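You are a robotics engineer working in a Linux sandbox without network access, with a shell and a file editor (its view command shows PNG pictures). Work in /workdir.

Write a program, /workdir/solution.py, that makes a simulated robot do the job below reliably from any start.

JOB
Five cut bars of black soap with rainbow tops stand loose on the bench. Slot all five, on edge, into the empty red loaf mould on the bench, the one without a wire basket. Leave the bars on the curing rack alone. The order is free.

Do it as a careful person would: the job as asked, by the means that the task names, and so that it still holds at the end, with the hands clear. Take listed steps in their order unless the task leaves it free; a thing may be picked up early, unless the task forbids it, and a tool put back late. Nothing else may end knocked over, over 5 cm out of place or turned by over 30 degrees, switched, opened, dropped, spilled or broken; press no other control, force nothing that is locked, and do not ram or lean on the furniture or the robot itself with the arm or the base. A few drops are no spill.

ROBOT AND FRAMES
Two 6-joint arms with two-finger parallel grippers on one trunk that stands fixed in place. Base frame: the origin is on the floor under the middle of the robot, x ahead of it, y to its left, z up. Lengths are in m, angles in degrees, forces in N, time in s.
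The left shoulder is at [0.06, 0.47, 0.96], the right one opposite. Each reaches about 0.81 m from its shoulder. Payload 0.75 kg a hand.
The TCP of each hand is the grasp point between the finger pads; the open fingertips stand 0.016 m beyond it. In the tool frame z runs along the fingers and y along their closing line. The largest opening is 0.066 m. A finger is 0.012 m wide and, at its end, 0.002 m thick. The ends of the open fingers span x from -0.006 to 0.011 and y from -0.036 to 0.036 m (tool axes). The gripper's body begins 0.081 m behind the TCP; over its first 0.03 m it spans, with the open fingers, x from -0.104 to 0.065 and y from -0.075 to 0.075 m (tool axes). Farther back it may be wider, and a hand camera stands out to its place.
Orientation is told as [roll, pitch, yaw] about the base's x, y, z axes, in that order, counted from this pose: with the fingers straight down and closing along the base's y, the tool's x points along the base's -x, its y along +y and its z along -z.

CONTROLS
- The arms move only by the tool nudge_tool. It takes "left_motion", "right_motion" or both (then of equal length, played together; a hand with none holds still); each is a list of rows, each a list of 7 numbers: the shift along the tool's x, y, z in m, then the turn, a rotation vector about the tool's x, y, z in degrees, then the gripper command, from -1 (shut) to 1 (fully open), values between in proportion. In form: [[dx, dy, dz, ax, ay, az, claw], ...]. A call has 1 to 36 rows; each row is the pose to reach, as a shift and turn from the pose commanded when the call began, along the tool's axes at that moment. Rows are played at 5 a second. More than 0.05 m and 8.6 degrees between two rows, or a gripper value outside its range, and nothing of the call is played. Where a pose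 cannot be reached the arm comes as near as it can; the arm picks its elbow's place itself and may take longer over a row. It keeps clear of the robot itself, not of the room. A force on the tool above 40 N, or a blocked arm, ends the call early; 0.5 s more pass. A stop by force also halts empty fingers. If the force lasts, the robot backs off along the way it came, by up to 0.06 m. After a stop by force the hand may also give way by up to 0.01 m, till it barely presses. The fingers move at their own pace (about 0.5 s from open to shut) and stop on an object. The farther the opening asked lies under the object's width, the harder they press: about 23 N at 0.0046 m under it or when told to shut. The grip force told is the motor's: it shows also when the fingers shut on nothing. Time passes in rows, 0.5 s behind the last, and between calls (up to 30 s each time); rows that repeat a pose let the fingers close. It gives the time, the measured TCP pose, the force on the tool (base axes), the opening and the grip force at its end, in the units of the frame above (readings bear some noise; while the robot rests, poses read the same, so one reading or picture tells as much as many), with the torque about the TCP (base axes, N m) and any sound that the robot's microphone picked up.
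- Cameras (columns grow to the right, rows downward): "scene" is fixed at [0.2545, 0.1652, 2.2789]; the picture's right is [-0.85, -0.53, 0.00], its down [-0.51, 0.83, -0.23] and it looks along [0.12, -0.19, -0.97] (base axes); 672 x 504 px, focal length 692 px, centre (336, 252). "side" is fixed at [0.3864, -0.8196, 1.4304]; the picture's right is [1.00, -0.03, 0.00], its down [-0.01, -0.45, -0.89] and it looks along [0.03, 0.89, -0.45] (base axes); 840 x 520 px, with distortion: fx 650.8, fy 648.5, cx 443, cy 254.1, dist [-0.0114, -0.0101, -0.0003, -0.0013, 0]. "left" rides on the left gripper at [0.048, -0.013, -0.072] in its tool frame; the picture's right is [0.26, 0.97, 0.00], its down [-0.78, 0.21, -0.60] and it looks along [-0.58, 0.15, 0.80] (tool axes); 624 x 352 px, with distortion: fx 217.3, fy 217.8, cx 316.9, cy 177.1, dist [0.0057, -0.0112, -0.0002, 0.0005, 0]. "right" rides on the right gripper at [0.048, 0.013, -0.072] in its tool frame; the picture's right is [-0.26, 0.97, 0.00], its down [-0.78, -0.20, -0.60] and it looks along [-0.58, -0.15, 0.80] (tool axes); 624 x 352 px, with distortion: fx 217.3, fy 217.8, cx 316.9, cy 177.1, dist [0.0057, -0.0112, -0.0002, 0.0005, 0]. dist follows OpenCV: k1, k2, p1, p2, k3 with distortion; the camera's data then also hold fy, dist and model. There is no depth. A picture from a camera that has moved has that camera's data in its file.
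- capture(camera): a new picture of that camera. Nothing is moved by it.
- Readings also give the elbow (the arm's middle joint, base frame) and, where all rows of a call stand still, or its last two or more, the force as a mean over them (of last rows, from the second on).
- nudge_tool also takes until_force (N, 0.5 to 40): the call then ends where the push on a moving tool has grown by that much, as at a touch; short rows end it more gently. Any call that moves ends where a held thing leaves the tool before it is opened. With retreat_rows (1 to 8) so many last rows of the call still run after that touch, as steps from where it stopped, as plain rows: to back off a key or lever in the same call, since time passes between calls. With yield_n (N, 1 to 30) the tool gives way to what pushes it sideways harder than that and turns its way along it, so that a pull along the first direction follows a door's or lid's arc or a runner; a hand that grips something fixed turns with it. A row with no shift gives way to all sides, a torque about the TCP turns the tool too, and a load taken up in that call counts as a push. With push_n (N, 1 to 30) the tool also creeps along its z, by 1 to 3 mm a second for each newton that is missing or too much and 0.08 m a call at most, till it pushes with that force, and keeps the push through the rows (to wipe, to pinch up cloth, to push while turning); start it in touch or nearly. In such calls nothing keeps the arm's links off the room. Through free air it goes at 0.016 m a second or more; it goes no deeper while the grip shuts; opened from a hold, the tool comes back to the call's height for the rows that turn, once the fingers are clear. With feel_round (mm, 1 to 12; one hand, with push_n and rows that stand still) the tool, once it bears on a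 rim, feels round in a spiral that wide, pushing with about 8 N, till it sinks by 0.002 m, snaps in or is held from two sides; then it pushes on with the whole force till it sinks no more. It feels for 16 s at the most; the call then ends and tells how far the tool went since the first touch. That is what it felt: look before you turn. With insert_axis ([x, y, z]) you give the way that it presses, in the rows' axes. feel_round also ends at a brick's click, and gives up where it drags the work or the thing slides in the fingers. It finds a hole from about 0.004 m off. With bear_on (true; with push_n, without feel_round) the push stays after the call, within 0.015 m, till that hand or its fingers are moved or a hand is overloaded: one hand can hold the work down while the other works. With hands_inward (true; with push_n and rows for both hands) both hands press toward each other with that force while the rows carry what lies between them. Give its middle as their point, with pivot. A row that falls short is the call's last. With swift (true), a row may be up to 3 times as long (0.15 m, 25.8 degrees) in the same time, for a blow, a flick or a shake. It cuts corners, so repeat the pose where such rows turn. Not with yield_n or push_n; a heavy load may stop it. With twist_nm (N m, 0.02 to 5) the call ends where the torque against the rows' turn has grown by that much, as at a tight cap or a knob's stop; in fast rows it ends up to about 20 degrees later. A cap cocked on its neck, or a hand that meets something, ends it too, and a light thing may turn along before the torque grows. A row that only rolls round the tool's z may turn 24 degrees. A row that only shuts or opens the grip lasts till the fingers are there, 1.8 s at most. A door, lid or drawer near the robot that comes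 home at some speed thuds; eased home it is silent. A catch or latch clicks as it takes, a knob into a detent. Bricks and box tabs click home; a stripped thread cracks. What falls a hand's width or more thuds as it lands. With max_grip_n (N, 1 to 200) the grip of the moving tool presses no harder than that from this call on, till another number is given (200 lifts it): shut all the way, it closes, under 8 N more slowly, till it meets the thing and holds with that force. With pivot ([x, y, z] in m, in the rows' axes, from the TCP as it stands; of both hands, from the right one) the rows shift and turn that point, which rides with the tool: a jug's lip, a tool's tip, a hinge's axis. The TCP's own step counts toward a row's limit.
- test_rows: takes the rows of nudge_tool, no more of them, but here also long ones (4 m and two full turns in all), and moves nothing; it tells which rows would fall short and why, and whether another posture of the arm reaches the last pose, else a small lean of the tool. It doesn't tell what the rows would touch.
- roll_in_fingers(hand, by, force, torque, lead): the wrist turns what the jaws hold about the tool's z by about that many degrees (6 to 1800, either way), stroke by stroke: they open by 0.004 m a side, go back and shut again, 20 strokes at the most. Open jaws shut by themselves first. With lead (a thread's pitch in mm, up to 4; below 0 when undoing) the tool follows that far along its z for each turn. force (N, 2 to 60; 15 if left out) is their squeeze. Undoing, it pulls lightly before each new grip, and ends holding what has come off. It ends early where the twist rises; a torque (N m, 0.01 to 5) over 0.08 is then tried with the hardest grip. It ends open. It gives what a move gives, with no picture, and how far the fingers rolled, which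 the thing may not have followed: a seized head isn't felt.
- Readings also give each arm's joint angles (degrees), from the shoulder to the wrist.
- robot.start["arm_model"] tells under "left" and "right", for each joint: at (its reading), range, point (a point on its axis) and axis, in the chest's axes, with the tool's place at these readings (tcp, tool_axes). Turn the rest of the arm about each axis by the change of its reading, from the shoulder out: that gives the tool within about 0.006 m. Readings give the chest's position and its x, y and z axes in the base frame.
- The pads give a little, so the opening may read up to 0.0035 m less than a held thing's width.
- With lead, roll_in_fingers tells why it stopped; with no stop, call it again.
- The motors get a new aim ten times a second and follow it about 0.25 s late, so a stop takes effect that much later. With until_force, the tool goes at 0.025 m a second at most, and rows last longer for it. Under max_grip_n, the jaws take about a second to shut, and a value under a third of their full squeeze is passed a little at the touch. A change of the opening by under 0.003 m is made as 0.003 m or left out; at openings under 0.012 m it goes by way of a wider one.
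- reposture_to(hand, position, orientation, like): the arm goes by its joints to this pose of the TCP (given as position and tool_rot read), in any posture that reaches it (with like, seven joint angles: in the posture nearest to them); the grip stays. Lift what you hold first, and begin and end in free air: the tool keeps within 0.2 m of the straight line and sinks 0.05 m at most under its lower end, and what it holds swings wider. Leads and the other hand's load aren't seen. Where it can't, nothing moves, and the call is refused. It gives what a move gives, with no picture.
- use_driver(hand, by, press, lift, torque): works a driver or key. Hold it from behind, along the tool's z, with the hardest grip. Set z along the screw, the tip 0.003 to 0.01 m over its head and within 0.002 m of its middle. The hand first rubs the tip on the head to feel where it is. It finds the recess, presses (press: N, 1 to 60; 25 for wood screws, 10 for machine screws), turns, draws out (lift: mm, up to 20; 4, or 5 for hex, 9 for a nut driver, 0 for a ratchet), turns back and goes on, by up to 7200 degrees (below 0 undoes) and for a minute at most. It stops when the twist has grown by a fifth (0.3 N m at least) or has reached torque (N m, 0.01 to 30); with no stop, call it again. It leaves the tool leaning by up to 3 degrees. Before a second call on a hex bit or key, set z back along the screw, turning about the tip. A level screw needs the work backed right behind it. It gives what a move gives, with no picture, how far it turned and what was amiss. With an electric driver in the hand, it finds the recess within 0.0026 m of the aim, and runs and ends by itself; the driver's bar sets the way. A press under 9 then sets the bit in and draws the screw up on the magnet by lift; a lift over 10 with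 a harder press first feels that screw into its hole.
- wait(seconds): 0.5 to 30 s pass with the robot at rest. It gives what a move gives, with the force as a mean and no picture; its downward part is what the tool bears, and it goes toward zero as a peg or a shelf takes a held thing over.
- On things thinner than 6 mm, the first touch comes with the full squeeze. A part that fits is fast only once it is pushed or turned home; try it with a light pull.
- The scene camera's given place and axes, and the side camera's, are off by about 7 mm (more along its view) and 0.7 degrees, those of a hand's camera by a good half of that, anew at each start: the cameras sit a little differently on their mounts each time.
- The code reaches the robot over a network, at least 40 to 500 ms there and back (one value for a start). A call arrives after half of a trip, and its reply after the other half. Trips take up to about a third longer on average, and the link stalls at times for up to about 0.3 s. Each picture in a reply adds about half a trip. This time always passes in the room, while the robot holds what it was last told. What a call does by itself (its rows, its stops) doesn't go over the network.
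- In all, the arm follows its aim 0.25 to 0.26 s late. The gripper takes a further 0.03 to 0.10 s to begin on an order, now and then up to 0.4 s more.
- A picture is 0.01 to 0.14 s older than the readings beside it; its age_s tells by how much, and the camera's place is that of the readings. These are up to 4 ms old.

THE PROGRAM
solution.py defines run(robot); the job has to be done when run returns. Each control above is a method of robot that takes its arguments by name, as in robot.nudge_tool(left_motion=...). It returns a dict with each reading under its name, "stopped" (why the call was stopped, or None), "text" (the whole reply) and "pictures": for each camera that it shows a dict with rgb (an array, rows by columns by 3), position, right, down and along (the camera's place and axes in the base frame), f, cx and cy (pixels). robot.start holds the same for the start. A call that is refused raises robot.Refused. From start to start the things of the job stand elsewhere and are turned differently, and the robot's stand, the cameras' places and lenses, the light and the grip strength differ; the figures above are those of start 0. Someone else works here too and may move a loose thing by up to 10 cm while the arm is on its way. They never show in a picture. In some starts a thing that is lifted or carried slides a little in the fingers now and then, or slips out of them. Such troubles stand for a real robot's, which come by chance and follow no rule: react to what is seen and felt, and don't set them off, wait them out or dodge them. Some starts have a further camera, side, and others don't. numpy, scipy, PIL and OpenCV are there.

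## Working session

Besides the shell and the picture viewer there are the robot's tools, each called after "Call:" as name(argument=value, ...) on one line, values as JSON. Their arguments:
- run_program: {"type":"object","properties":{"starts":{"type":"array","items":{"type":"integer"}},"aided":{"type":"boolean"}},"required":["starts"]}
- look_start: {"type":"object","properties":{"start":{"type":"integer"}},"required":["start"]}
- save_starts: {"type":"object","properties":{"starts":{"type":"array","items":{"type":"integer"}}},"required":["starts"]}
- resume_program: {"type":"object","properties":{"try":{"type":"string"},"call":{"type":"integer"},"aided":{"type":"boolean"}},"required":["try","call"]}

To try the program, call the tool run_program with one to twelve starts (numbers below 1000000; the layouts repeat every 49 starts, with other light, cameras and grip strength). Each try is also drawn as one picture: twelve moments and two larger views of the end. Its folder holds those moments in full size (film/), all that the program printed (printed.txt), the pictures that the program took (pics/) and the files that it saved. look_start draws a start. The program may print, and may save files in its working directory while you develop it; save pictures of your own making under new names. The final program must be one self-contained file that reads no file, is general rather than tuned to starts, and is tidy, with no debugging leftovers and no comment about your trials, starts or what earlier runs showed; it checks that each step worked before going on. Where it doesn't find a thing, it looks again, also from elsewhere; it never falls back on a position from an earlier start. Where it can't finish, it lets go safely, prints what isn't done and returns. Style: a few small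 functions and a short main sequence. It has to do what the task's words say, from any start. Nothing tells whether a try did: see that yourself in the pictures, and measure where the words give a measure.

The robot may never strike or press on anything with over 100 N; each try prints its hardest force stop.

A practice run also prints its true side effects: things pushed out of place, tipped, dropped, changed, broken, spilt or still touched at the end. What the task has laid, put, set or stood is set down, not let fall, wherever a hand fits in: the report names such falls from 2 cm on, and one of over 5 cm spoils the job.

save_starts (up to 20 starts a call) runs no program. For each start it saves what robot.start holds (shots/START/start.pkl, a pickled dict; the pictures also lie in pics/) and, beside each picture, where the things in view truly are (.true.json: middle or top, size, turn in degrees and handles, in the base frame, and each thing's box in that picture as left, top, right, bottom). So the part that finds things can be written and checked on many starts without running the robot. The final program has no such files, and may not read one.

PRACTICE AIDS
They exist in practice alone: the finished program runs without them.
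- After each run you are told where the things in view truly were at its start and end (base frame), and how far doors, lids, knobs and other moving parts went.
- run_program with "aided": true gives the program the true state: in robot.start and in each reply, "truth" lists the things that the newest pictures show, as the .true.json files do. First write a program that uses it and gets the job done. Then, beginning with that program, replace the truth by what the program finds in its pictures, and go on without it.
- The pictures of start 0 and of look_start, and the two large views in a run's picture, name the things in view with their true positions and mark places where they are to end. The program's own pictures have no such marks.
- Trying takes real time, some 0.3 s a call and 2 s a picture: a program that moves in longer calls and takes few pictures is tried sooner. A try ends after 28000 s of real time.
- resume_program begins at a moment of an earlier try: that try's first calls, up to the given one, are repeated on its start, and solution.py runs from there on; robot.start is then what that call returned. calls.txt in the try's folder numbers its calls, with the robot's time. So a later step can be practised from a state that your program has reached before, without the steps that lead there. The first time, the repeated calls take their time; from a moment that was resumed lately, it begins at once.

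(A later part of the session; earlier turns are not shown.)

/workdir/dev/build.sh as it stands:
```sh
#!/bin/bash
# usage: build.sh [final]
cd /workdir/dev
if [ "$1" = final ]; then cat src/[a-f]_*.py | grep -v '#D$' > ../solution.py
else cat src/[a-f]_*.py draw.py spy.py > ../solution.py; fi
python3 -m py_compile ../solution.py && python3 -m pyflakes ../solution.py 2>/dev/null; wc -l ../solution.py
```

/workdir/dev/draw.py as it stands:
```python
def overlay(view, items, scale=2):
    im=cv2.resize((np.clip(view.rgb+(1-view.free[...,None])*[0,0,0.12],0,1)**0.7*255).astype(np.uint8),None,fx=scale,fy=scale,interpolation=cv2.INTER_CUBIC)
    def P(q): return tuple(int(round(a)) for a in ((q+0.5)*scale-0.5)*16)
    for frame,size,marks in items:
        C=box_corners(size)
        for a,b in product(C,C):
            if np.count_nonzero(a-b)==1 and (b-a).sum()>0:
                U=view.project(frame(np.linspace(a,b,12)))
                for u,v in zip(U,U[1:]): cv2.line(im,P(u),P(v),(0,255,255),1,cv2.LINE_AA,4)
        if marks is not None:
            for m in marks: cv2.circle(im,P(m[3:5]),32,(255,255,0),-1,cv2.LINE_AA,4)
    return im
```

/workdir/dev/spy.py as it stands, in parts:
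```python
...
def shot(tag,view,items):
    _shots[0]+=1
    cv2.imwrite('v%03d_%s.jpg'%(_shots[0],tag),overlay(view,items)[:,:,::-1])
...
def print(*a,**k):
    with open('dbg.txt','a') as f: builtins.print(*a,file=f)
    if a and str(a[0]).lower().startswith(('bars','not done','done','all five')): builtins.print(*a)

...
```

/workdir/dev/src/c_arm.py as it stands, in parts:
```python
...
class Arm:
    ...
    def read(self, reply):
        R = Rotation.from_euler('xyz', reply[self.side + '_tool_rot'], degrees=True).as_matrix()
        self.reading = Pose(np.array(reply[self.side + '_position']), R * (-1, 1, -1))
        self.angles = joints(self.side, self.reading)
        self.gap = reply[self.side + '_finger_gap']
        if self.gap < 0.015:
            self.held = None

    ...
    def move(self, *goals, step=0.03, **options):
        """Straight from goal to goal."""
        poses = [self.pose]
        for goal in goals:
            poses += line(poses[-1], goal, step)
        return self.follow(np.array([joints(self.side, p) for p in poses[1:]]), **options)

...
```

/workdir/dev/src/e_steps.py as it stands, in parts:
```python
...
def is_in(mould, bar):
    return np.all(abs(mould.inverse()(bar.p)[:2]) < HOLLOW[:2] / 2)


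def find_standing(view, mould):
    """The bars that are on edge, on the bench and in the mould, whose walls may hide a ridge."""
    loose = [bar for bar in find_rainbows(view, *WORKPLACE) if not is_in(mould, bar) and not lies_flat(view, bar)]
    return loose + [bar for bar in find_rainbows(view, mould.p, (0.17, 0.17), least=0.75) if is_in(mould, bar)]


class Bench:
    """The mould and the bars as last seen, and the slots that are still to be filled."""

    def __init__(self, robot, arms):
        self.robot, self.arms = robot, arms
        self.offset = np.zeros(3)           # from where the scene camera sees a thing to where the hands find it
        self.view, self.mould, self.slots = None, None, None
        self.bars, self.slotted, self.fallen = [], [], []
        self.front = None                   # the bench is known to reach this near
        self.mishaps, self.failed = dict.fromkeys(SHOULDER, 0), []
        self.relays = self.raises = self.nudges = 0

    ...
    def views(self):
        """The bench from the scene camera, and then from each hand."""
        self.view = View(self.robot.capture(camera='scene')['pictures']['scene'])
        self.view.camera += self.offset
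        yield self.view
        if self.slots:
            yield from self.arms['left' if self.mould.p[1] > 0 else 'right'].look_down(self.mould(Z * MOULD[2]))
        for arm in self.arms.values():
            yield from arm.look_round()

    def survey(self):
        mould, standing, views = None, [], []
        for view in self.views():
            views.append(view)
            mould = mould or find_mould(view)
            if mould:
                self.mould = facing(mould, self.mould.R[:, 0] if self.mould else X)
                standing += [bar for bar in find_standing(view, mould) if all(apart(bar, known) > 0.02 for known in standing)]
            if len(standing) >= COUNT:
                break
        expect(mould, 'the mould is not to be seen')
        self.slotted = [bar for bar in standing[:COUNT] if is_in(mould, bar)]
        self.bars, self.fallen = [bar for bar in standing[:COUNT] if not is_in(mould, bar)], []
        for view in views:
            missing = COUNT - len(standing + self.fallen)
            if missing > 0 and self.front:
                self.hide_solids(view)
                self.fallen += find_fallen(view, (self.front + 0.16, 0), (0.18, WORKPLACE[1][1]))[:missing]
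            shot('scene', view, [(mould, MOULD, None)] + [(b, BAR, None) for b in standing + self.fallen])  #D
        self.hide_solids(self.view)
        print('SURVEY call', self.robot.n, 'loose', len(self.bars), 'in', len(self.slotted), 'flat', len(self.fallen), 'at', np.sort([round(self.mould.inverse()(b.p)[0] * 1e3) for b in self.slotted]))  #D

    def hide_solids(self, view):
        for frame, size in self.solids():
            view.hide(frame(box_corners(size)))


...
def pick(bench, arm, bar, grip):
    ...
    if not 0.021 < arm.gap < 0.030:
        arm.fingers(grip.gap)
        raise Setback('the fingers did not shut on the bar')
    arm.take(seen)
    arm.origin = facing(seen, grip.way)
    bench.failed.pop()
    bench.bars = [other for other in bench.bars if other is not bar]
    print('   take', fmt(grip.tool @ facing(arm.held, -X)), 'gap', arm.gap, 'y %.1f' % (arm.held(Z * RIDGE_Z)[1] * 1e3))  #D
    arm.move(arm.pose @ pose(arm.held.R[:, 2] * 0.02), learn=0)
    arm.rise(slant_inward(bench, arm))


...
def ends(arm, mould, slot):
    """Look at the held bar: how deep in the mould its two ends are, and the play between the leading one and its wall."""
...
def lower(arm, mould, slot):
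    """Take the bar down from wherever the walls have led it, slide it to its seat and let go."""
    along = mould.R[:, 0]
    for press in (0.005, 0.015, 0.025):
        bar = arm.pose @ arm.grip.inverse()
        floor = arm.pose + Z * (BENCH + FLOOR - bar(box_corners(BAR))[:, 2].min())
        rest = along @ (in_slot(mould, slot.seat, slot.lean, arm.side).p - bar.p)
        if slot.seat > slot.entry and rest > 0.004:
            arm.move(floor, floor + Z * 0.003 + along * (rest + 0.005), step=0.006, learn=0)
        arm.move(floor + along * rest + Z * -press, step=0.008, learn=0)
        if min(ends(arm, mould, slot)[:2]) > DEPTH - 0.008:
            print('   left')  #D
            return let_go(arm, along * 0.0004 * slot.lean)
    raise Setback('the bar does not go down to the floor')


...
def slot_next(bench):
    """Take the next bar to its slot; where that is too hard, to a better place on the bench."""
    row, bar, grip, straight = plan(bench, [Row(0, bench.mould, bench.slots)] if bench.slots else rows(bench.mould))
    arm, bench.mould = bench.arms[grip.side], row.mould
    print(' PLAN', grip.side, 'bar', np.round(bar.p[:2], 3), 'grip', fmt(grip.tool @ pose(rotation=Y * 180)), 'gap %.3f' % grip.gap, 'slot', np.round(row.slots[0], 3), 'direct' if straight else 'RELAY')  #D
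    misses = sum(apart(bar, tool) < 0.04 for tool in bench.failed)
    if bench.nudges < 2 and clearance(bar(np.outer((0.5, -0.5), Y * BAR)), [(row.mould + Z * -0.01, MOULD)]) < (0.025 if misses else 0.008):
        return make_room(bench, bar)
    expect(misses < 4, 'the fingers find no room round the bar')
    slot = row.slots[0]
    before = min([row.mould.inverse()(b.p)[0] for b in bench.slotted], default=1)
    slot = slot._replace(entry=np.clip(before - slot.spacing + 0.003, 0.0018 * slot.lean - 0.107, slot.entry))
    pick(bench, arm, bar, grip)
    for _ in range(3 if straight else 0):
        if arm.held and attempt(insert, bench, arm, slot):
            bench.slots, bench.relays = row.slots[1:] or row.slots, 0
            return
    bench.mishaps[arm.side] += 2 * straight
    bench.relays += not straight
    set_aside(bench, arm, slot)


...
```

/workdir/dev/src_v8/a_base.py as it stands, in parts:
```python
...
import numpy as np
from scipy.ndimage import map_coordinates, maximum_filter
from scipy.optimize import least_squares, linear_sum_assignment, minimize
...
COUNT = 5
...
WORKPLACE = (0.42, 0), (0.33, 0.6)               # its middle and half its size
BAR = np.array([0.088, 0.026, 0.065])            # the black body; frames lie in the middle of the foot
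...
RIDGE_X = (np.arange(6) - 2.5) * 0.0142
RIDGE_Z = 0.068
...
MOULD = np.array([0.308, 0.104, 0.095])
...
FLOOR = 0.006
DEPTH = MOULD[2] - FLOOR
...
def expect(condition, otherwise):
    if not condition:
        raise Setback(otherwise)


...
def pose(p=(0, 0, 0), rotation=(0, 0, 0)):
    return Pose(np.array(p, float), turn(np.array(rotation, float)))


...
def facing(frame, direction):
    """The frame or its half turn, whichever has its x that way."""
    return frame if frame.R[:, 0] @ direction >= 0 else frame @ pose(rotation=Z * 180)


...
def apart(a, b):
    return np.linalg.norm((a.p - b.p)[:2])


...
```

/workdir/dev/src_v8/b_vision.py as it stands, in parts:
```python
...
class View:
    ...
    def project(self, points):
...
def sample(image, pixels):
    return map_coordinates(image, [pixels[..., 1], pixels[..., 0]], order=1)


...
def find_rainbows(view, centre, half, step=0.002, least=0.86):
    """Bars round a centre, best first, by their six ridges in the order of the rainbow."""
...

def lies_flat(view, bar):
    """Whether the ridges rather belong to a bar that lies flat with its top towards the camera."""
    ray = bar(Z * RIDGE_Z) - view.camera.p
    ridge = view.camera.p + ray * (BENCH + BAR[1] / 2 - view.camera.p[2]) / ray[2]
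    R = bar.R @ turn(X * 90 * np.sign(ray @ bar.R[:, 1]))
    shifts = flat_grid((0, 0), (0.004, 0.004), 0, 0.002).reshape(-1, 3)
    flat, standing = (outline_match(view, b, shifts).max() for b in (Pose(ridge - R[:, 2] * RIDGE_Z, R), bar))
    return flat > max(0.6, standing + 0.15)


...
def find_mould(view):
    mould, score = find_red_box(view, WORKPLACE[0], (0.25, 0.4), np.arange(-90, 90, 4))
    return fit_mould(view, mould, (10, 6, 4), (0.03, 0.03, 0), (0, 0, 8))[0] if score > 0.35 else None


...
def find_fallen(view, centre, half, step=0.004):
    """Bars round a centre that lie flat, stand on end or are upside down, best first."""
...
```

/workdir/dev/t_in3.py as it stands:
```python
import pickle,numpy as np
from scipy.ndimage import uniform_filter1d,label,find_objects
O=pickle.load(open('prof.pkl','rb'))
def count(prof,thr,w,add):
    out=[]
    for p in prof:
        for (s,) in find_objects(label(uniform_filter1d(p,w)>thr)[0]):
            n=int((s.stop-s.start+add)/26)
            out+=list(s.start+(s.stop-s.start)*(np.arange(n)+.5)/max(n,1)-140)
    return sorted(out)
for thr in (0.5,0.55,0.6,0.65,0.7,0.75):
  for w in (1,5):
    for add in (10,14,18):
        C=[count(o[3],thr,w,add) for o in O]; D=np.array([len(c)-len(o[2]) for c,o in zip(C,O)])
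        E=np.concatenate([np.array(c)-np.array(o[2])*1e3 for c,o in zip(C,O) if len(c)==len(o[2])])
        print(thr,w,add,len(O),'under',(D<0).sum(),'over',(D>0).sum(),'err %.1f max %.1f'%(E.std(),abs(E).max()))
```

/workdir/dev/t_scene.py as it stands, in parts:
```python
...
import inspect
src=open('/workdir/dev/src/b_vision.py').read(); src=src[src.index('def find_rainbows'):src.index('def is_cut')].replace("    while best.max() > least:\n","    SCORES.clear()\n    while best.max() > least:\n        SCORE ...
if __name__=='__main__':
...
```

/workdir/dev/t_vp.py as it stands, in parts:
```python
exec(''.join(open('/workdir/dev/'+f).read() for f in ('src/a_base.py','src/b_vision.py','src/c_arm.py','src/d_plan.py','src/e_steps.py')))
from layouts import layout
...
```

```bash
cd /workdir/dev; cat >> t_in3.py <<'E'
for o in O:
    c=count(o[3],0.62,1,13)
    if len(c)!=len(o[2]): print(o[0],o[1],np.round(np.array(o[2])*1e3),c)
E
python3 t_in3.py | tail -2
python3 - <<'E'
def sub(f,a,b):
    s=open(f).read(); assert s.count(a)==1,(f,a,s.count(a)); open(f,'w').write(s.replace(a,b))
sub('src/a_base.py','import map_coordinates, maximum_filter','import find_objects, label, map_coordinates, maximum_filter')
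sub('src/b_vision.py','''def lies_flat(view, bar):''','''def find_slotted(view, mould):
    """The bars that are on edge in the mould, by how far along it their rainbows reach."""
    along, bars = np.arange(-0.14, 0.14, 0.001), []
    for sign in (1, -1):
        scores = [np.mean([sample(colour, view.project(mould(np.outer(along, X) + (0, sign * x + off, FLOOR + RIDGE_Z)))) ** 0.5
                           for colour, x in zip(view.ridges, RIDGE_X)], axis=0) for off in np.linspace(-0.008, 0.008, 9)]
        for part in find_objects(label(np.max(scores, axis=0) > 0.62)[0]):
            first, last = along[part][[0, -1]]
            middles = np.linspace(first, last, 2 * round((last - first) / BAR[1]) + 1)[1::2]
            bars += [mould @ pose((x, 0, FLOOR), Z * 90 * sign) for x in middles]
    return bars


def lies_flat(view, bar):''')
s=open('src/e_steps.py').read()
a=s.index('def find_standing'); b=s.index('class Bench:')
s=s[:a]+s[b:]
a=s.index('    def survey(self):'); b=s.index("        self.hide_solids(self.view)\n")
s=s[:a]+'''    def survey(self):
        mould, views = None, []
        self.bars, self.slotted, self.fallen = [], [], []
        for view in self.views():
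            views.append(view)
            mould = mould or find_mould(view)
            if mould:
                self.mould = facing(mould, self.mould.R[:, 0] if self.mould else X)
                self.slotted = max(self.slotted, find_slotted(view, mould), key=len)
                self.bars += [bar for bar in find_rainbows(view, *WORKPLACE)[:COUNT] if not is_in(mould, bar)
                              and all(apart(bar, known) > 0.02 for known in self.bars) and not lies_flat(view, bar)]
            if len(self.bars) + min(len(self.slotted), self.placed) >= COUNT:
                break
        expect(mould, 'the mould is not to be seen')
        for view in views:
            missing = COUNT - self.placed - len(self.bars + self.fallen)
            if missing > 0 and self.front:
                self.hide_solids(view)
                self.fallen += find_fallen(view, (self.front + 0.16, 0), (0.18, WORKPLACE[1][1]))[:missing]
            shot('scene', view, [(mould, MOULD, None)] + [(b, BAR, None) for b in self.bars + self.slotted + self.fallen])  #D
'''+s[b:]
open('src/e_steps.py','w').write(s)
sub('src/e_steps.py',"self.relays = self.raises = self.nudges = 0","self.placed = self.relays = self.raises = self.nudges = 0")
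sub('src/e_steps.py',"        if self.slots:\n            yield from","        if len(self.slotted) < self.placed:\n            yield from")
sub('src/e_steps.py',"            bench.slots, bench.relays = row.slots[1:] or row.slots, 0\n","            bench.slots, bench.placed, bench.relays = row.slots[1:] or row.slots, bench.placed + 1, 0\n")
sub('src/e_steps.py',"""    arm.move(arm.pose @ pose(arm.held.R[:, 2] * 0.02), learn=0)
""","""    arm.move(arm.pose @ pose(arm.held.R[:, 2] * 0.02), learn=0)
    expect(arm.held, 'the bar has slipped out')
""")
E
grep -n "arm.held\|self.held" src/*.py | grep -v '#D' | cut -c1-170
```

```text
032_start38 93 [39.] []
032_start38 257 [-97. -49.] []
src/c_arm.py:101:        self.claw, self.held, self.imprint, self.origin = 1.0, None, None, None
src/c_arm.py:112:            self.held = None
src/c_arm.py:130:        expect(self.held, 'the bar has slipped out')
src/c_arm.py:131:        return facing(self.held, -X).inverse()
src/c_arm.py:173:        load = [self.held(box_corners(BAR))] if self.held else []
src/c_arm.py:254:        self.held, self.imprint = self.pose.inverse() @ bar, imprint(view, bar)
src/c_arm.py:259:        expect(self.held, 'the bar has slipped out')
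src/c_arm.py:263:            return pose((x[0] / 1000, 0, x[1] / 1000), Y * x[2]) @ self.held
src/c_arm.py:274:        self.held = slid(best.x)
src/c_arm.py:275:        view.hide((tool @ self.held)(box_corners(BAR_BOX + Y * 0.002)))
src/d_plan.py:159:    bar = arm.pose @ arm.held
src/e_steps.py:155:    arm.move(arm.pose @ pose(arm.held.R[:, 2] * 0.02), learn=0)
src/e_steps.py:156:    expect(arm.held, 'the bar has slipped out')
src/e_steps.py:162:    arm.held = None
src/e_steps.py:360:        if arm.held and attempt(insert, bench, arm, slot):
src/e_steps.py:370:        if arm.held:
```

```bash
cd /workdir/dev; ./build.sh; grep -n "" ../runs/044_start142/dbg.txt | sed -n '/call 160/,$p' | head -5 >/dev/null; awk '/PLAN/{n++} n==5' ../runs/044_start142/dbg.txt | cut -c1-260; echo; awk '/PLAN/{n++} n==4' ../runs/044_start119/dbg.txt | cut -c1-260
```

```text
1326 ../solution.py
 PLAN left bar [0.455 0.087] grip [-13.2 -3.2 67.5 | 18.8 30.0 -7.1] gap 0.041 slot [-0.096 -0.096  3.     0.049] direct
   hover [3.3 5.2 1.9 | 0.0 0.0 1.1] 36
   near [1.2 -0.9 -1.3 | 0.0 0.0 -0.3] 37 tool [1.1 -0.4 -2.9 | 0.3 0.1 -0.6]
   down [ 0.5 -0.2  1.6]
   take [2.0 14.4 -0.9 | 16.1 -0.1 -11.7] gap 0.0285 y 0.7
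      track [-1.   1.9  0.4] 0.16 gap 0.027
   high [-0.2 -0.6 1.6 | 0.0 -0.0 -1.5] 36/42
      track [ 0.1 -0.   0.3] 0.13 gap 0.027
   low [1.7 -0.5 0.4 | -0.2 -0.2 0.4] 62/34
      track [-0.7  0.2  3.4] 0.13 gap 0.0267
     ends 9 -10 play 1.6 est [0.5 -6.0 91.4 | -9.3 12.3 1.3] true along -101 across 8 z 94 tilt 21 yaw 4 M [0.485, 0.0, 0.948] 0.0
      track [-0.5 -0.8  2.1] 0.21 gap 0.026
     ends 12 8 play 0.4 est [0.3 -7.1 80.9 | -9.6 2.5 0.2] true along -100 across 0 z 84 tilt 16 yaw 2 M [0.485, 0.0, 0.946] 0.0
   STOP 183 stopped in row 2 (left hand): the force on the tool passed its limit at 40 N (the readings are from after the stop); the commanded pose is now the measured one
   TEXT 183 stopped in row 2 (left hand): the force on the tool passed its limit at 40 N (the readings are from after the stop); the commanded pose is now the measured one
      track [ -8.2 -15.9  19.4] 0.37 gap 0.0267
     ends 39 1 play 15.9 est [-10.6 -15.7 69.3 | -4.7 25.8 0.8] true along -89 across 2 z 69 tilt 28 yaw -3 M [0.485, -0.001, 0.947] 0.0
   STOP 186 stopped in row 10 (left hand): the force on the tool passed its limit at 40 N (the readings are from after the stop); the commanded pose is now the measured one
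   TEXT 186 stopped in row 10 (left hand): the force on the tool passed its limit at 40 N (the readings are from after the stop); the commanded pose is now the measured one
      track [ 1.6 -3.5 -2.4] 0.33 gap 0.0267
     ends 42 -0 play 20.4 est [-13.4 -17.1 69.0 | -8.7 29.0 1.9] true along -90 across 1 z 68 tilt 32 yaw -3 M [0.485, -0.001, 0.947] 0.0
   STOP 189 stopped in row 9 (left hand): the force on the tool passed its limit at 41 N (the readings are from after the stop); the commanded pose is now the measured one
   TEXT 189 stopped in row 9 (left hand): the force on the tool passed its limit at 41 N (the readings are from after the stop); the commanded pose is now the measured one
      track [ 2.8 -4.8 -3.5] 0.39 gap 0.0264
     ends 42 -3 play 22.6 est [-14.9 -17.8 71.3 | -12.8 30.4 1.9] true along -91 across 1 z 69 tilt 34 yaw -6 M [0.485, -0.001, 0.947] 0.0
Setback: the bar does not go down to the floor
Setback: the slot is out of reach with this grip
Setback: the slot is out of reach with this grip
      track [-0.1  0.1 -0.1] 0.39 gap 0.0264
   spare cost 0.2
   ASIDE [516.4 300.0 900.0 | -0.0 0.0 90.0]
SURVEY call 203 loose 1 in 4 flat 0 at [-35 -13  10  43]

 PLAN left bar [0.407 0.031] grip [-16.3 -1.6 67.9 | 11.7 38.0 -8.8] gap 0.039 slot [-0.047 -0.047  6.     0.047] direct
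   hover [-0.9 -1.6 -0.7 | 0.0 0.0 0.5] 54
   near [0.0 -0.0 0.4 | 0.0 0.0 -0.3] 35 tool [-0.6 0.5 -0.6 | 0.1 0.2 -0.0]
   down [-0.6  1.  -0.7]
   take [2.0 5.8 3.3 | 8.1 0.0 -11.9] gap 0.0264 y 2.0
      track [-0.9  0.6  0.5] 0.17 gap 0.0264
   high [-0.9 -1.1 -0.5 | 0.2 -0.1 0.6] 61/54
      track [ 0.1 -0.1 -0.4] 0.14 gap 0.0264
   low [0.4 1.2 0.3 | 0.4 0.4 -0.6] 63/39
      track [-0.5  0.2  3.7] 0.12 gap 0.0258
     ends 7 -13 play 1.1 est [1.0 -8.5 93.0 | -6.1 12.9 1.2] true along -55 across 7 z 94 tilt 19 yaw 3 M [0.386, -0.054, 0.948] -2.0
      track [-0.7  0.2  1.2] 0.13 gap 0.0257
     ends 12 8 play -1.1 est [1.7 -10.3 79.7 | -6.1 2.2 0.3] true along -53 across 1 z 82 tilt 13 yaw 2 M [0.386, -0.055, 0.946] -2.0
   STOP 158 stopped in row 10 (left hand): the force on the tool passed its limit at 40 N (the readings are from after the stop); the commanded pose is now the measured one
   TEXT 158 stopped in row 10 (left hand): the force on the tool passed its limit at 40 N (the readings are from after the stop); the commanded pose is now the measured one
      track [ 3.3 -7.2 -4. ] 0.23 gap 0.0258
     ends 22 18 play 1.6 est [-0.5 -14.4 68.3 | -2.5 2.8 2.3] true along -45 across 1 z 72 tilt 6 yaw 1 M [0.386, -0.054, 0.947] -1.0
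      track [ 0.9 -0.4 -0.8] 0.19 gap 0.0257
     ends 94 89 play 3.3 est [-2.1 -0.6 -1.7 | -2.6 2.8 2.6] true along -52 across 0 z 1 tilt 6 yaw 2 M [0.386, -0.054, 0.947] -1.0
   left
SURVEY call 169 loose 1 in 4 flat 0 at [-47   2  47  95]
```

```bash
cd /workdir/dev; python3 - <<'E'
def sub(f,a,b):
    s=open(f).read(); assert s.count(a)==1,(f,a,s.count(a)); open(f,'w').write(s.replace(a,b))
sub('src/e_steps.py',"""        if min(ends(arm, mould, slot)[:2]) > DEPTH - 0.008:
""","""        depth = min(ends(arm, mould, slot)[:2])
        expect(depth > 0.008, 'the bar has caught on the rim')
        if depth > DEPTH - 0.008:
""")
E
./build.sh
```

```text
1328 ../solution.py
```

Call:
run_program(starts=[136,141,99,101,107,114,115,116,123,124,125,139], aided=true)

```text
start 136: the program ran to its end; ended at 1053 s after 414 calls; force stops 0; side effects: none; picture: runs/045_start136/film.png
truly, at the start (base frame, m): bar of rainbow soap middle [0.351, 0.137, 0.936], turned -108.0 degrees; spare mould top [0.491, -0.028, 0.906], turned 15.0 degrees; bar of rainbow soap middle [0.395, -0.166, 0.936], turned 175.0 degrees; bar of rainbow soap middle [0.487, 0.238, 0.936], turned 89.0 degrees; bar of rainbow soap middle [0.325, -0.311, 0.936], turned 158.0 degrees; bar of rainbow soap middle [0.524, -0.222, 0.936], turned -7.0 degrees; empty loaf mould middle [0.491, -0.028, 0.947], turned 15.0 degrees; pink spatula spoon middle [0.612, 0.208, 0.904], turned -47.0 degrees
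truly, at the end (base frame, m): bar of rainbow soap middle [0.444, -0.038, 0.942], turned -75.0 degrees; bar of rainbow soap middle [0.503, -0.022, 0.942], turned 105.0 degrees; bar of rainbow soap middle [0.477, -0.029, 0.942], turned 105.0 degrees; bar of rainbow soap middle [0.396, -0.05, 0.942], turned -75.0 degrees; bar of rainbow soap middle [0.528, -0.016, 0.942], turned 105.0 degrees; batch card middle [0.355, 0.945, 0.9], turned 0.0 degrees; rubber stamp middle [0.49, 0.945, 0.939], turned -90.0 degrees; key of the stick blender middle [0.595, 0.66, 1.208], slid to -0.0 (shut 0.0, open 0.003)
truly, parts that move: key of the stick blender slides from 0 (shut) to 3 (open) mm: -0 at the start, -0 to -0 on the way, -0 at the end; dial turns from 0 (shut) to 355 (open) degrees: 0 at the start, 0 to 0 on the way, 0 at the end; top left drawer unit drawer slides from 0 (shut) to 475 (open) mm: 0 at the start, 0 to 0 on the way, 0 at the end; top right drawer unit drawer slides from 0 (shut) to 475 (open) mm: 0 at the start, 0 to 0 on the way, 0 at the end; kitchen scale tare button slides from 0 (shut) to 2 (open) mm: -0 at the start, -0 to -0 on the way, -0 at the end; microwave door turns from 0 (shut) to 100 (open) degrees: 0 at the start, 0 to 0 on the way, 0 at the end; hot plate stir dial turns from 0 (shut) to 180 (open) degrees: 0 at the start, 0 to 0 on the way, 0 at the end; second right drawer unit drawer slides from 0 (shut) to 475 (open) mm: 0 at the start, 0 to 0 on the way, 0 at the end
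All five bars are on edge in the mould.

start 141: the program ran to its end; ended at 1063 s after 461 calls; force stops 0; side effects: none; picture: runs/045_start141/film.png
truly, at the start (base frame, m): bar of rainbow soap middle [0.312, 0.323, 0.936], turned -118.0 degrees; spare mould top [0.481, 0.096, 0.906], turned 10.0 degrees; bar of rainbow soap middle [0.433, -0.054, 0.936], turned -161.0 degrees; bar of rainbow soap middle [0.411, 0.289, 0.936], turned -158.0 degrees; bar of rainbow soap middle [0.367, -0.214, 0.936], turned -77.0 degrees; bar of rainbow soap middle [0.544, -0.253, 0.936], turned -59.0 degrees; empty loaf mould middle [0.481, 0.096, 0.947], turned 10.0 degrees; pink spatula spoon middle [0.612, 0.308, 0.904], turned -47.0 degrees; kitchen scale tare button middle [0.624, 0.42, 0.919], slid to -0.0 (shut 0.0, open 0.002)
truly, at the end (base frame, m): bar of rainbow soap middle [0.389, 0.082, 0.942], turned 101.0 degrees; bar of rainbow soap middle [0.552, 0.114, 0.942], turned -79.0 degrees; bar of rainbow soap middle [0.515, 0.107, 0.942], turned -79.0 degrees; bar of rainbow soap middle [0.435, 0.091, 0.942], turned -79.0 degrees; bar of rainbow soap middle [0.476, 0.099, 0.942], turned 101.0 degrees; batch card middle [0.355, 1.045, 0.9], turned 0.0 degrees; key of the stick blender middle [0.595, 0.76, 1.208], slid to -0.0 (shut 0.0, open 0.003)
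truly, parts that move: kitchen scale tare button slides from 0 (shut) to 2 (open) mm: -0 at the start, -0 to -0 on the way, -0 at the end; key of the stick blender slides from 0 (shut) to 3 (open) mm: -0 at the start, -0 to -0 on the way, -0 at the end; top left drawer unit drawer slides from 0 (shut) to 475 (open) mm: 0 at the start, 0 to 0 on the way, 0 at the end; dial turns from 0 (shut) to 355 (open) degrees: 0 at the start, 0 to 0 on the way, 0 at the end; top right drawer unit drawer slides from 0 (shut) to 475 (open) mm: 0 at the start, 0 to 0 on the way, 0 at the end; microwave door turns from 0 (shut) to 100 (open) degrees: 0 at the start, 0 to 0 on the way, 0 at the end; trigger of the thermometer slides from 0 (shut) to 5 (open) mm: -0 at the start, -0 to -0 on the way, -0 at the end
All five bars are on edge in the mould.

start 99: the program ran to its end; ended at 503 s after 257 calls; force stops 0; side effects: none; picture: runs/045_start99/film.png
truly, at the start (base frame, m): bar of rainbow soap middle [0.371, 0.224, 0.936], turned 75.0 degrees; spare mould top [0.435, -0.05, 0.906], turned 0.0 degrees; bar of rainbow soap middle [0.333, -0.36, 0.936], turned 120.0 degrees; bar of rainbow soap middle [0.481, 0.127, 0.936], turned -99.0 degrees; bar of rainbow soap middle [0.39, -0.166, 0.936], turned 61.0 degrees; bar of rainbow soap middle [0.535, -0.258, 0.936], turned 59.0 degrees; empty loaf mould middle [0.435, -0.05, 0.947], turned 0.0 degrees; key of the stick blender middle [0.595, 0.66, 1.208], slid to -0.0 (shut 0.0, open 0.003); stick blender middle [0.62, 0.66, 1.07], turned -90.0 degrees; kitchen scale tare button middle [0.624, 0.32, 0.919], slid to -0.0 (shut 0.0, open 0.002)
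truly, at the end (base frame, m): bar of rainbow soap middle [0.389, -0.051, 0.942], turned 90.0 degrees; bar of rainbow soap middle [0.498, -0.051, 0.942], turned -90.0 degrees; bar of rainbow soap middle [0.338, -0.05, 0.942], turned -91.0 degrees; bar of rainbow soap middle [0.462, -0.051, 0.942], turned 90.0 degrees; bar of rainbow soap middle [0.423, -0.051, 0.942], turned 90.0 degrees; batch card middle [0.355, 0.945, 0.9], turned 0.0 degrees; washing-up liquid middle [0.35, -1.055, 1.006], turned -110.0 degrees; rubber stamp middle [0.49, 0.945, 0.939], turned -90.0 degrees
truly, parts that move: key of the stick blender slides from 0 (shut) to 3 (open) mm: -0 at the start, -0 to -0 on the way, -0 at the end; kitchen scale tare button slides from 0 (shut) to 2 (open) mm: -0 at the start, -0 to -0 on the way, -0 at the end; top right drawer unit drawer slides from 0 (shut) to 475 (open) mm: 0 at the start, 0 to 0 on the way, 0 at the end; dial turns from 0 (shut) to 355 (open) degrees: 0 at the start, 0 to 0 on the way, 0 at the end
All five bars are on edge in the mould.

start 101: the program ran to its end; ended at 390 s after 198 calls; force stops 0; side effects: none; picture: runs/045_start101/film.png
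truly, at the start (base frame, m): bar of rainbow soap middle [0.289, 0.259, 0.936], turned 170.0 degrees; spare mould top [0.352, 0.002, 0.906], turned 165.0 degrees; bar of rainbow soap middle [0.28, -0.293, 0.936], turned 117.0 degrees; bar of rainbow soap middle [0.392, 0.218, 0.936], turned -116.0 degrees; bar of rainbow soap middle [0.375, -0.299, 0.936], turned -118.0 degrees; bar of rainbow soap middle [0.481, -0.242, 0.936], turned -133.0 degrees; empty loaf mould middle [0.352, 0.002, 0.947], turned 165.0 degrees; pink spatula spoon middle [0.562, 0.258, 0.904], turned -47.0 degrees; cup of green batter middle [0.67, -0.325, 0.95], turned -80.0 degrees
truly, at the end (base frame, m): bar of rainbow soap middle [0.261, 0.028, 0.942], turned 73.0 degrees; spare mould top [0.352, -0.001, 0.906], turned 163.0 degrees; bar of rainbow soap middle [0.352, 0.0, 0.942], turned -107.0 degrees; bar of rainbow soap middle [0.312, 0.012, 0.942], turned 73.0 degrees; bar of rainbow soap middle [0.398, -0.014, 0.942], turned -107.0 degrees; bar of rainbow soap middle [0.444, -0.028, 0.942], turned -107.0 degrees; lid middle [0.3, -1.005, 1.106], turned -110.0 degrees; soap trimming middle [0.373, -0.824, 0.906], turned -18.0 degrees; washing-up liquid middle [0.3, -1.005, 1.006], turned -110.0 degrees; soap trimming middle [0.402, -0.781, 0.904], turned -65.0 degrees; soap trimming middle [0.368, -0.913, 0.905], turned 76.0 degrees; soap trimming middle [0.401, -0.867, 0.904], turned 29.0 degrees; batch card middle [0.305, 0.995, 0.9], turned 0.0 degrees; key of the stick blender middle [0.545, 0.71, 1.208], slid to -0.0 (shut 0.0, open 0.003); stick blender middle [0.57, 0.71, 1.07], turned -90.0 degrees
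truly, parts that move: kitchen scale tare button slides from 0 (shut) to 2 (open) mm: -0 at the start, -0 to -0 on the way, -0 at the end; key of the stick blender slides from 0 (shut) to 3 (open) mm: -0 at the start, -0 to -0 on the way, -0 at the end; microwave door turns from 0 (shut) to 100 (open) degrees: 0 at the start, 0 to 0 on the way, 0 at the end; dial turns from 0 (shut) to 355 (open) degrees: 0 at the start, 0 to 0 on the way, 0 at the end
All five bars are on edge in the mould.

start 107: the program ran to its end; ended at 478 s after 201 calls; force stops 0; side effects: none; picture: runs/045_start107/film.png
truly, at the start (base frame, m): bar of rainbow soap middle [0.246, 0.128, 0.936], turned -90.0 degrees; spare mould top [0.442, -0.027, 0.906], turned -171.0 degrees; bar of rainbow soap middle [0.241, -0.288, 0.936], turned 112.0 degrees; bar of rainbow soap middle [0.364, 0.297, 0.936], turned -143.0 degrees; bar of rainbow soap middle [0.35, -0.149, 0.936], turned 171.0 degrees; bar of rainbow soap middle [0.356, -0.286, 0.936], turned -163.0 degrees; empty loaf mould middle [0.442, -0.027, 0.947], turned -171.0 degrees; pink spatula spoon middle [0.562, 0.258, 0.904], turned -47.0 degrees; cup of green batter middle [0.67, -0.325, 0.95], turned -80.0 degrees
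truly, at the end (base frame, m): bar of rainbow soap middle [0.47, -0.023, 0.942], turned -81.0 degrees; bar of rainbow soap middle [0.397, -0.035, 0.942], turned -81.0 degrees; bar of rainbow soap middle [0.348, -0.043, 0.942], turned 99.0 degrees; bar of rainbow soap middle [0.432, -0.029, 0.942], turned 99.0 degrees; bar of rainbow soap middle [0.496, -0.018, 0.942], turned -81.0 degrees; soap trimming middle [0.373, -0.824, 0.906], turned -18.0 degrees; soap trimming middle [0.403, -0.781, 0.904], turned -65.0 degrees; batch card middle [0.305, 0.995, 0.9], turned 0.0 degrees; key of the stick blender middle [0.545, 0.71, 1.208], slid to -0.0 (shut 0.0, open 0.003); stick blender middle [0.57, 0.71, 1.07], turned -90.0 degrees; rubber stamp middle [0.44, 0.995, 0.939], turned -90.0 degrees; sponge middle [0.555, -0.74, 0.916]
truly, parts that move: key of the stick blender slides from 0 (shut) to 3 (open) mm: -0 at the start, -0 to -0 on the way, -0 at the end; dial turns from 0 (shut) to 355 (open) degrees: 0 at the start, 0 to 0 on the way, 0 at the end; top left drawer unit drawer slides from 0 (shut) to 475 (open) mm: 0 at the start, 0 to 0 on the way, 0 at the end; kitchen scale tare button slides from 0 (shut) to 2 (open) mm: -0 at the start, -0 to -0 on the way, -0 at the end; top right drawer unit drawer slides from 0 (shut) to 475 (open) mm: 0 at the start, 0 to 0 on the way, 0 at the end; microwave door turns from 0 (shut) to 100 (open) degrees: 0 at the start, 0 to 0 on the way, 0 at the end
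All five bars are on edge in the mould.

start 114: the program ran to its end; ended at 645 s after 261 calls; force stops 1, the hardest at 44 N; side effects: none; picture: runs/045_start114/film.png
truly, at the start (base frame, m): bar of rainbow soap middle [0.291, 0.206, 0.936], turned 155.0 degrees; spare mould top [0.341, 0.054, 0.906], turned -179.0 degrees; bar of rainbow soap middle [0.3, -0.205, 0.936], turned 87.0 degrees; bar of rainbow soap middle [0.4, 0.195, 0.936], turned 161.0 degrees; bar of rainbow soap middle [0.386, -0.184, 0.936], turned 162.0 degrees; bar of rainbow soap middle [0.446, -0.076, 0.936], turned -133.0 degrees; empty loaf mould middle [0.341, 0.054, 0.947], turned -179.0 degrees; pink spatula spoon middle [0.562, 0.358, 0.904], turned -47.0 degrees
truly, at the end (base frame, m): bar of rainbow soap middle [0.381, 0.054, 0.942], turned 100.0 degrees; spare mould top [0.334, 0.046, 0.906], turned -170.0 degrees; bar of rainbow soap middle [0.238, 0.03, 0.942], turned -80.0 degrees; bar of rainbow soap middle [0.426, 0.062, 0.942], turned 100.0 degrees; bar of rainbow soap middle [0.335, 0.046, 0.942], turned -80.0 degrees; bar of rainbow soap middle [0.289, 0.038, 0.942], turned -80.0 degrees; soap trimming middle [0.373, -0.724, 0.906], turned -18.0 degrees; soap trimming middle [0.402, -0.681, 0.904], turned -65.0 degrees; batch card middle [0.305, 1.095, 0.9], turned 0.0 degrees
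truly, parts that move: top left drawer unit drawer slides from 0 (shut) to 475 (open) mm: 0 at the start, 0 to 0 on the way, 0 at the end; microwave door turns from 0 (shut) to 100 (open) degrees: 0 at the start, 0 to 0 on the way, 0 at the end; top right drawer unit drawer slides from 0 (shut) to 475 (open) mm: 0 at the start, 0 to 0 on the way, 0 at the end; kitchen scale tare button slides from 0 (shut) to 2 (open) mm: -0 at the start, -0 to -0 on the way, -0 at the end; dial turns from 0 (shut) to 355 (open) degrees: 0 at the start, 0 to 0 on the way, 0 at the end
All five bars are on edge in the mould.

start 115: the program ran to its end; ended at 770 s after 342 calls; force stops 0; side effects: none; picture: runs/045_start115/film.png
truly, at the start (base frame, m): bar of rainbow soap middle [0.369, 0.288, 0.936], turned 86.0 degrees; spare mould top [0.454, -0.027, 0.906], turned -1.0 degrees; bar of rainbow soap middle [0.322, -0.186, 0.936], turned -161.0 degrees; bar of rainbow soap middle [0.404, 0.098, 0.936], turned -156.0 degrees; bar of rainbow soap middle [0.447, -0.284, 0.936], turned 56.0 degrees; bar of rainbow soap middle [0.602, -0.187, 0.936], turned -104.0 degrees; empty loaf mould middle [0.454, -0.027, 0.947], turned -1.0 degrees; pink spatula spoon middle [0.612, 0.258, 0.904], turned -47.0 degrees
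truly, at the end (base frame, m): bar of rainbow soap middle [0.409, -0.025, 0.942], turned 89.0 degrees; bar of rainbow soap middle [0.47, -0.026, 0.942], turned -90.0 degrees; bar of rainbow soap middle [0.361, -0.024, 0.942], turned 90.0 degrees; bar of rainbow soap middle [0.496, -0.026, 0.942], turned 90.0 degrees; bar of rainbow soap middle [0.444, -0.025, 0.942], turned -90.0 degrees; soap trimming middle [0.423, -0.824, 0.906], turned -18.0 degrees; soap trimming middle [0.452, -0.781, 0.904], turned -65.0 degrees; soap trimming middle [0.418, -0.913, 0.905], turned 76.0 degrees; soap trimming middle [0.451, -0.867, 0.904], turned 29.0 degrees
truly, parts that move: dial turns from 0 (shut) to 355 (open) degrees: 0 at the start, 0 to 0 on the way, 0 at the end; top left drawer unit drawer slides from 0 (shut) to 475 (open) mm: 0 at the start, 0 to 0 on the way, 0 at the end; top right drawer unit drawer slides from 0 (shut) to 475 (open) mm: 0 at the start, 0 to 0 on the way, 0 at the end; kitchen scale tare button slides from 0 (shut) to 2 (open) mm: -0 at the start, -0 to -0 on the way, -0 at the end; key of the stick blender slides from 0 (shut) to 3 (open) mm: -0 at the start, -0 to -0 on the way, -0 at the end; microwave door turns from 0 (shut) to 100 (open) degrees: 0 at the start, 0 to 0 on the way, 0 at the end
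All five bars are on edge in the mould.

start 116: the program ran to its end; ended at 642 s after 245 calls; force stops 0; side effects: none; picture: runs/045_start116/film.png
truly, at the start (base frame, m): bar of rainbow soap middle [0.364, 0.257, 0.936], turned -105.0 degrees; spare mould top [0.385, 0.0, 0.906], turned 0.0 degrees; bar of rainbow soap middle [0.352, -0.262, 0.936], turned 173.0 degrees; bar of rainbow soap middle [0.444, 0.13, 0.936], turned 173.0 degrees; bar of rainbow soap middle [0.262, -0.093, 0.936], turned 166.0 degrees; bar of rainbow soap middle [0.4, -0.177, 0.936], turned -104.0 degrees; empty loaf mould middle [0.385, 0.0, 0.947], turned 0.0 degrees; pink spatula spoon middle [0.562, 0.258, 0.904], turned -47.0 degrees
truly, at the end (base frame, m): bar of rainbow soap middle [0.445, 0.001, 0.942], turned 91.0 degrees; spare mould top [0.387, 0.0, 0.906], turned 1.0 degrees; bar of rainbow soap middle [0.292, -0.001, 0.942], turned -89.0 degrees; bar of rainbow soap middle [0.413, 0.0, 0.942], turned 91.0 degrees; bar of rainbow soap middle [0.378, 0.0, 0.942], turned -89.0 degrees; bar of rainbow soap middle [0.341, -0.001, 0.942], turned -89.0 degrees; lid middle [0.3, -1.005, 1.106], turned -110.0 degrees; soap trimming middle [0.373, -0.824, 0.906], turned -18.0 degrees; washing-up liquid middle [0.3, -1.005, 1.006], turned -110.0 degrees; soap trimming middle [0.402, -0.781, 0.904], turned -65.0 degrees; soap trimming middle [0.368, -0.913, 0.905], turned 76.0 degrees; soap trimming middle [0.401, -0.867, 0.904], turned 29.0 degrees; sponge middle [0.555, -0.74, 0.916]
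truly, parts that move: microwave door turns from 0 (shut) to 100 (open) degrees: 0 at the start, 0 to 0 on the way, 0 at the end; kitchen scale tare button slides from 0 (shut) to 2 (open) mm: -0 at the start, -0 to -0 on the way, -0 at the end; key of the stick blender slides from 0 (shut) to 3 (open) mm: -0 at the start, -0 to -0 on the way, -0 at the end; dial turns from 0 (shut) to 355 (open) degrees: 0 at the start, 0 to 0 on the way, 0 at the end
All five bars are on edge in the mould.

start 123: the program ran to its end; ended at 458 s after 203 calls; force stops 0; side effects: none; picture: runs/045_start123/film.png
truly, at the start (base frame, m): bar of rainbow soap middle [0.368, 0.162, 0.936], turned 34.0 degrees; spare mould top [0.464, -0.034, 0.906], turned -176.0 degrees; bar of rainbow soap middle [0.378, -0.349, 0.936], turned 179.0 degrees; bar of rainbow soap middle [0.5, 0.088, 0.936], turned -175.0 degrees; bar of rainbow soap middle [0.504, -0.3, 0.936], turned -8.0 degrees; bar of rainbow soap middle [0.582, -0.198, 0.936], turned -116.0 degrees; empty loaf mould middle [0.464, -0.034, 0.947], turned -176.0 degrees; key of the stick blender middle [0.595, 0.66, 1.208], slid to -0.0 (shut 0.0, open 0.003); stick blender middle [0.62, 0.66, 1.07], turned -90.0 degrees; kitchen scale tare button middle [0.624, 0.32, 0.919], slid to -0.0 (shut 0.0, open 0.002); mixing pitcher middle [0.704, 0.555, 0.978], turned -10.0 degrees; kitchen scale middle [0.71, 0.375, 0.909], turned -90.0 degrees; pink spatula spoon middle [0.612, 0.208, 0.904], turned -47.0 degrees; top left drawer unit drawer middle [0.521, 0.68, 0.765], slid to 0.0 (shut 0.0, open 0.475); dial middle [0.65, 0.78, 0.948], turned to 0.0 degrees (shut 0.0, open 355.0); kitchen timer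 middle [0.65, 0.78, 0.917], turned -80.0 degrees
truly, at the end (base frame, m): bar of rainbow soap middle [0.415, -0.039, 0.942], turned 94.0 degrees; bar of rainbow soap middle [0.507, -0.032, 0.942], turned -86.0 degrees; bar of rainbow soap middle [0.367, -0.042, 0.942], turned 94.0 degrees; bar of rainbow soap middle [0.481, -0.034, 0.942], turned 94.0 degrees; bar of rainbow soap middle [0.455, -0.036, 0.942], turned -86.0 degrees; batch card middle [0.355, 0.945, 0.9], turned 0.0 degrees; rubber stamp middle [0.49, 0.945, 0.939], turned -90.0 degrees
truly, parts that move: key of the stick blender slides from 0 (shut) to 3 (open) mm: -0 at the start, -0 to -0 on the way, -0 at the end; kitchen scale tare button slides from 0 (shut) to 2 (open) mm: -0 at the start, -0 to -0 on the way, -0 at the end; top left drawer unit drawer slides from 0 (shut) to 475 (open) mm: 0 at the start, 0 to 0 on the way, 0 at the end; dial turns from 0 (shut) to 355 (open) degrees: 0 at the start, 0 to 0 on the way, 0 at the end; top right drawer unit drawer slides from 0 (shut) to 475 (open) mm: 0 at the start, 0 to 0 on the way, 0 at the end; microwave door turns from 0 (shut) to 100 (open) degrees: 0 at the start, 0 to 0 on the way, 0 at the end; hot plate stir dial turns from 0 (shut) to 180 (open) degrees: 0 at the start, 0 to 0 on the way, 0 at the end; trigger of the thermometer slides from 0 (shut) to 5 (open) mm: -0 at the start, -0 to -0 on the way, -0 at the end
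All five bars are on edge in the mould.

start 124: the program ran to its end; ended at 396 s after 195 calls; force stops 0; side effects: none; picture: runs/045_start124/film.png
truly, at the start (base frame, m): bar of rainbow soap middle [0.387, 0.042, 0.936], turned 1.0 degrees; spare mould top [0.439, -0.063, 0.906], turned -7.0 degrees; bar of rainbow soap middle [0.35, -0.31, 0.936], turned 168.0 degrees; bar of rainbow soap middle [0.389, 0.196, 0.936], turned -80.0 degrees; bar of rainbow soap middle [0.305, -0.239, 0.936], turned -174.0 degrees; bar of rainbow soap middle [0.481, -0.2, 0.936], turned 4.0 degrees; key of the stick blender middle [0.545, 0.66, 1.208], slid to -0.0 (shut 0.0, open 0.003); stick blender middle [0.57, 0.66, 1.07], turned -90.0 degrees; empty loaf mould middle [0.439, -0.063, 0.947], turned -7.0 degrees; kitchen scale tare button middle [0.574, 0.32, 0.919], slid to -0.0 (shut 0.0, open 0.002); mixing pitcher middle [0.654, 0.555, 0.978], turned -10.0 degrees; kitchen scale middle [0.66, 0.375, 0.909], turned -90.0 degrees; pink spatula spoon middle [0.562, 0.208, 0.904], turned -47.0 degrees; dial middle [0.6, 0.78, 0.948], turned to 0.0 degrees (shut 0.0, open 355.0); kitchen timer middle [0.6, 0.78, 0.917], turned -80.0 degrees
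truly, at the end (base frame, m): bar of rainbow soap middle [0.392, -0.057, 0.942], turned -98.0 degrees; bar of rainbow soap middle [0.473, -0.068, 0.942], turned 82.0 degrees; bar of rainbow soap middle [0.343, -0.051, 0.942], turned -98.0 degrees; bar of rainbow soap middle [0.435, -0.063, 0.942], turned -98.0 degrees; bar of rainbow soap middle [0.515, -0.074, 0.942], turned 82.0 degrees; batch card middle [0.305, 0.945, 0.9], turned 0.0 degrees; soap trimming middle [0.373, -0.874, 0.906], turned -18.0 degrees; lid middle [0.3, -1.055, 1.106], turned -110.0 degrees; soap trimming middle [0.403, -0.831, 0.904], turned -65.0 degrees; washing-up liquid middle [0.3, -1.055, 1.006], turned -110.0 degrees; soap trimming middle [0.401, -0.917, 0.904], turned 29.0 degrees; soap trimming middle [0.368, -0.963, 0.905], turned 76.0 degrees; key of the stick blender middle [0.545, 0.66, 1.208], slid to -0.0 (shut 0.0, open 0.003); stick blender middle [0.57, 0.66, 1.07], turned -90.0 degrees
truly, parts that move: key of the stick blender slides from 0 (shut) to 3 (open) mm: -0 at the start, -0 to -0 on the way, -0 at the end; kitchen scale tare button slides from 0 (shut) to 2 (open) mm: -0 at the start, -0 to -0 on the way, -0 at the end; dial turns from 0 (shut) to 355 (open) degrees: 0 at the start, 0 to 0 on the way, 0 at the end; microwave door turns from 0 (shut) to 100 (open) degrees: 0 at the start, 0 to 0 on the way, 0 at the end
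All five bars are on edge in the mould.

start 125: the program ran to its end; ended at 340 s after 181 calls; force stops 0; side effects: none; picture: runs/045_start125/film.png
truly, at the start (base frame, m): bar of rainbow soap middle [0.363, 0.139, 0.936], turned 99.0 degrees; spare mould top [0.385, 0.0, 0.906], turned 0.0 degrees; bar of rainbow soap middle [0.262, -0.149, 0.936], turned -69.0 degrees; bar of rainbow soap middle [0.323, 0.299, 0.936], turned 127.0 degrees; bar of rainbow soap middle [0.361, -0.127, 0.936], turned 153.0 degrees; bar of rainbow soap middle [0.446, -0.21, 0.936], turned -143.0 degrees; empty loaf mould middle [0.385, 0.0, 0.947], turned 0.0 degrees; pink spatula spoon middle [0.562, 0.258, 0.904], turned -47.0 degrees; kitchen scale tare button middle [0.574, 0.37, 0.919], slid to -0.0 (shut 0.0, open 0.002)
truly, at the end (base frame, m): bar of rainbow soap middle [0.342, -0.001, 0.942], turned 89.0 degrees; spare mould top [0.385, -0.001, 0.906], turned 0.0 degrees; bar of rainbow soap middle [0.375, 0.0, 0.942], turned -90.0 degrees; bar of rainbow soap middle [0.292, 0.0, 0.942], turned 90.0 degrees; bar of rainbow soap middle [0.448, 0.0, 0.942], turned 90.0 degrees; bar of rainbow soap middle [0.411, 0.0, 0.942], turned -90.0 degrees; batch card middle [0.305, 0.995, 0.9], turned 0.0 degrees; key of the stick blender middle [0.545, 0.71, 1.208], slid to -0.0 (shut 0.0, open 0.003); stick blender middle [0.57, 0.71, 1.07], turned -90.0 degrees; rubber stamp middle [0.44, 0.995, 0.939], turned -90.0 degrees
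truly, parts that move: kitchen scale tare button slides from 0 (shut) to 2 (open) mm: -0 at the start, -0 to -0 on the way, -0 at the end; key of the stick blender slides from 0 (shut) to 3 (open) mm: -0 at the start, -0 to -0 on the way, -0 at the end; dial turns from 0 (shut) to 355 (open) degrees: 0 at the start, 0 to 0 on the way, 0 at the end; top left drawer unit drawer slides from 0 (shut) to 475 (open) mm: 0 at the start, 0 to 0 on the way, 0 at the end; top right drawer unit drawer slides from 0 (shut) to 475 (open) mm: 0 at the start, 0 to 0 on the way, 0 at the end; microwave door turns from 0 (shut) to 100 (open) degrees: 0 at the start, 0 to 0 on the way, 0 at the end; trigger of the thermometer slides from 0 (shut) to 5 (open) mm: -0 at the start, -0 to -0 on the way, -0 at the end
All five bars are on edge in the mould.

start 139: the program ran to its end; ended at 409 s after 200 calls; force stops 0; side effects: none; picture: runs/045_start139/film.png
truly, at the start (base frame, m): bar of rainbow soap middle [0.423, 0.043, 0.936], turned -158.0 degrees; spare mould top [0.435, -0.05, 0.906], turned 0.0 degrees; bar of rainbow soap middle [0.379, -0.144, 0.936], turned 20.0 degrees; bar of rainbow soap middle [0.408, 0.165, 0.936], turned 50.0 degrees; bar of rainbow soap middle [0.428, -0.319, 0.936], turned 106.0 degrees; bar of rainbow soap middle [0.549, -0.221, 0.936], turned -34.0 degrees; empty loaf mould middle [0.435, -0.05, 0.947], turned 0.0 degrees; pink spatula spoon middle [0.612, 0.208, 0.904], turned -47.0 degrees
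truly, at the end (base frame, m): bar of rainbow soap middle [0.338, -0.05, 0.942], turned -92.0 degrees; spare mould top [0.436, -0.051, 0.906], turned 0.0 degrees; bar of rainbow soap middle [0.499, -0.051, 0.942], turned 90.0 degrees; bar of rainbow soap middle [0.392, -0.051, 0.942], turned 90.0 degrees; bar of rainbow soap middle [0.425, -0.05, 0.942], turned -90.0 degrees; bar of rainbow soap middle [0.462, -0.05, 0.942], turned 90.0 degrees; soap trimming middle [0.423, -0.874, 0.906], turned -18.0 degrees; lid middle [0.35, -1.055, 1.106], turned -110.0 degrees; soap trimming middle [0.452, -0.831, 0.904], turned -65.0 degrees; washing-up liquid middle [0.35, -1.055, 1.006], turned -110.0 degrees; soap trimming middle [0.451, -0.917, 0.904], turned 29.0 degrees; soap trimming middle [0.418, -0.963, 0.905], turned 76.0 degrees
truly, parts that move: top left drawer unit drawer slides from 0 (shut) to 475 (open) mm: 0 at the start, 0 to 0 on the way, 0 at the end; kitchen scale tare button slides from 0 (shut) to 2 (open) mm: -0 at the start, -0 to -0 on the way, -0 at the end; dial turns from 0 (shut) to 355 (open) degrees: 0 at the start, 0 to 0 on the way, 0 at the end; microwave door turns from 0 (shut) to 100 (open) degrees: 0 at the start, 0 to 0 on the way, 0 at the end
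All five bars are on edge in the mould.
```

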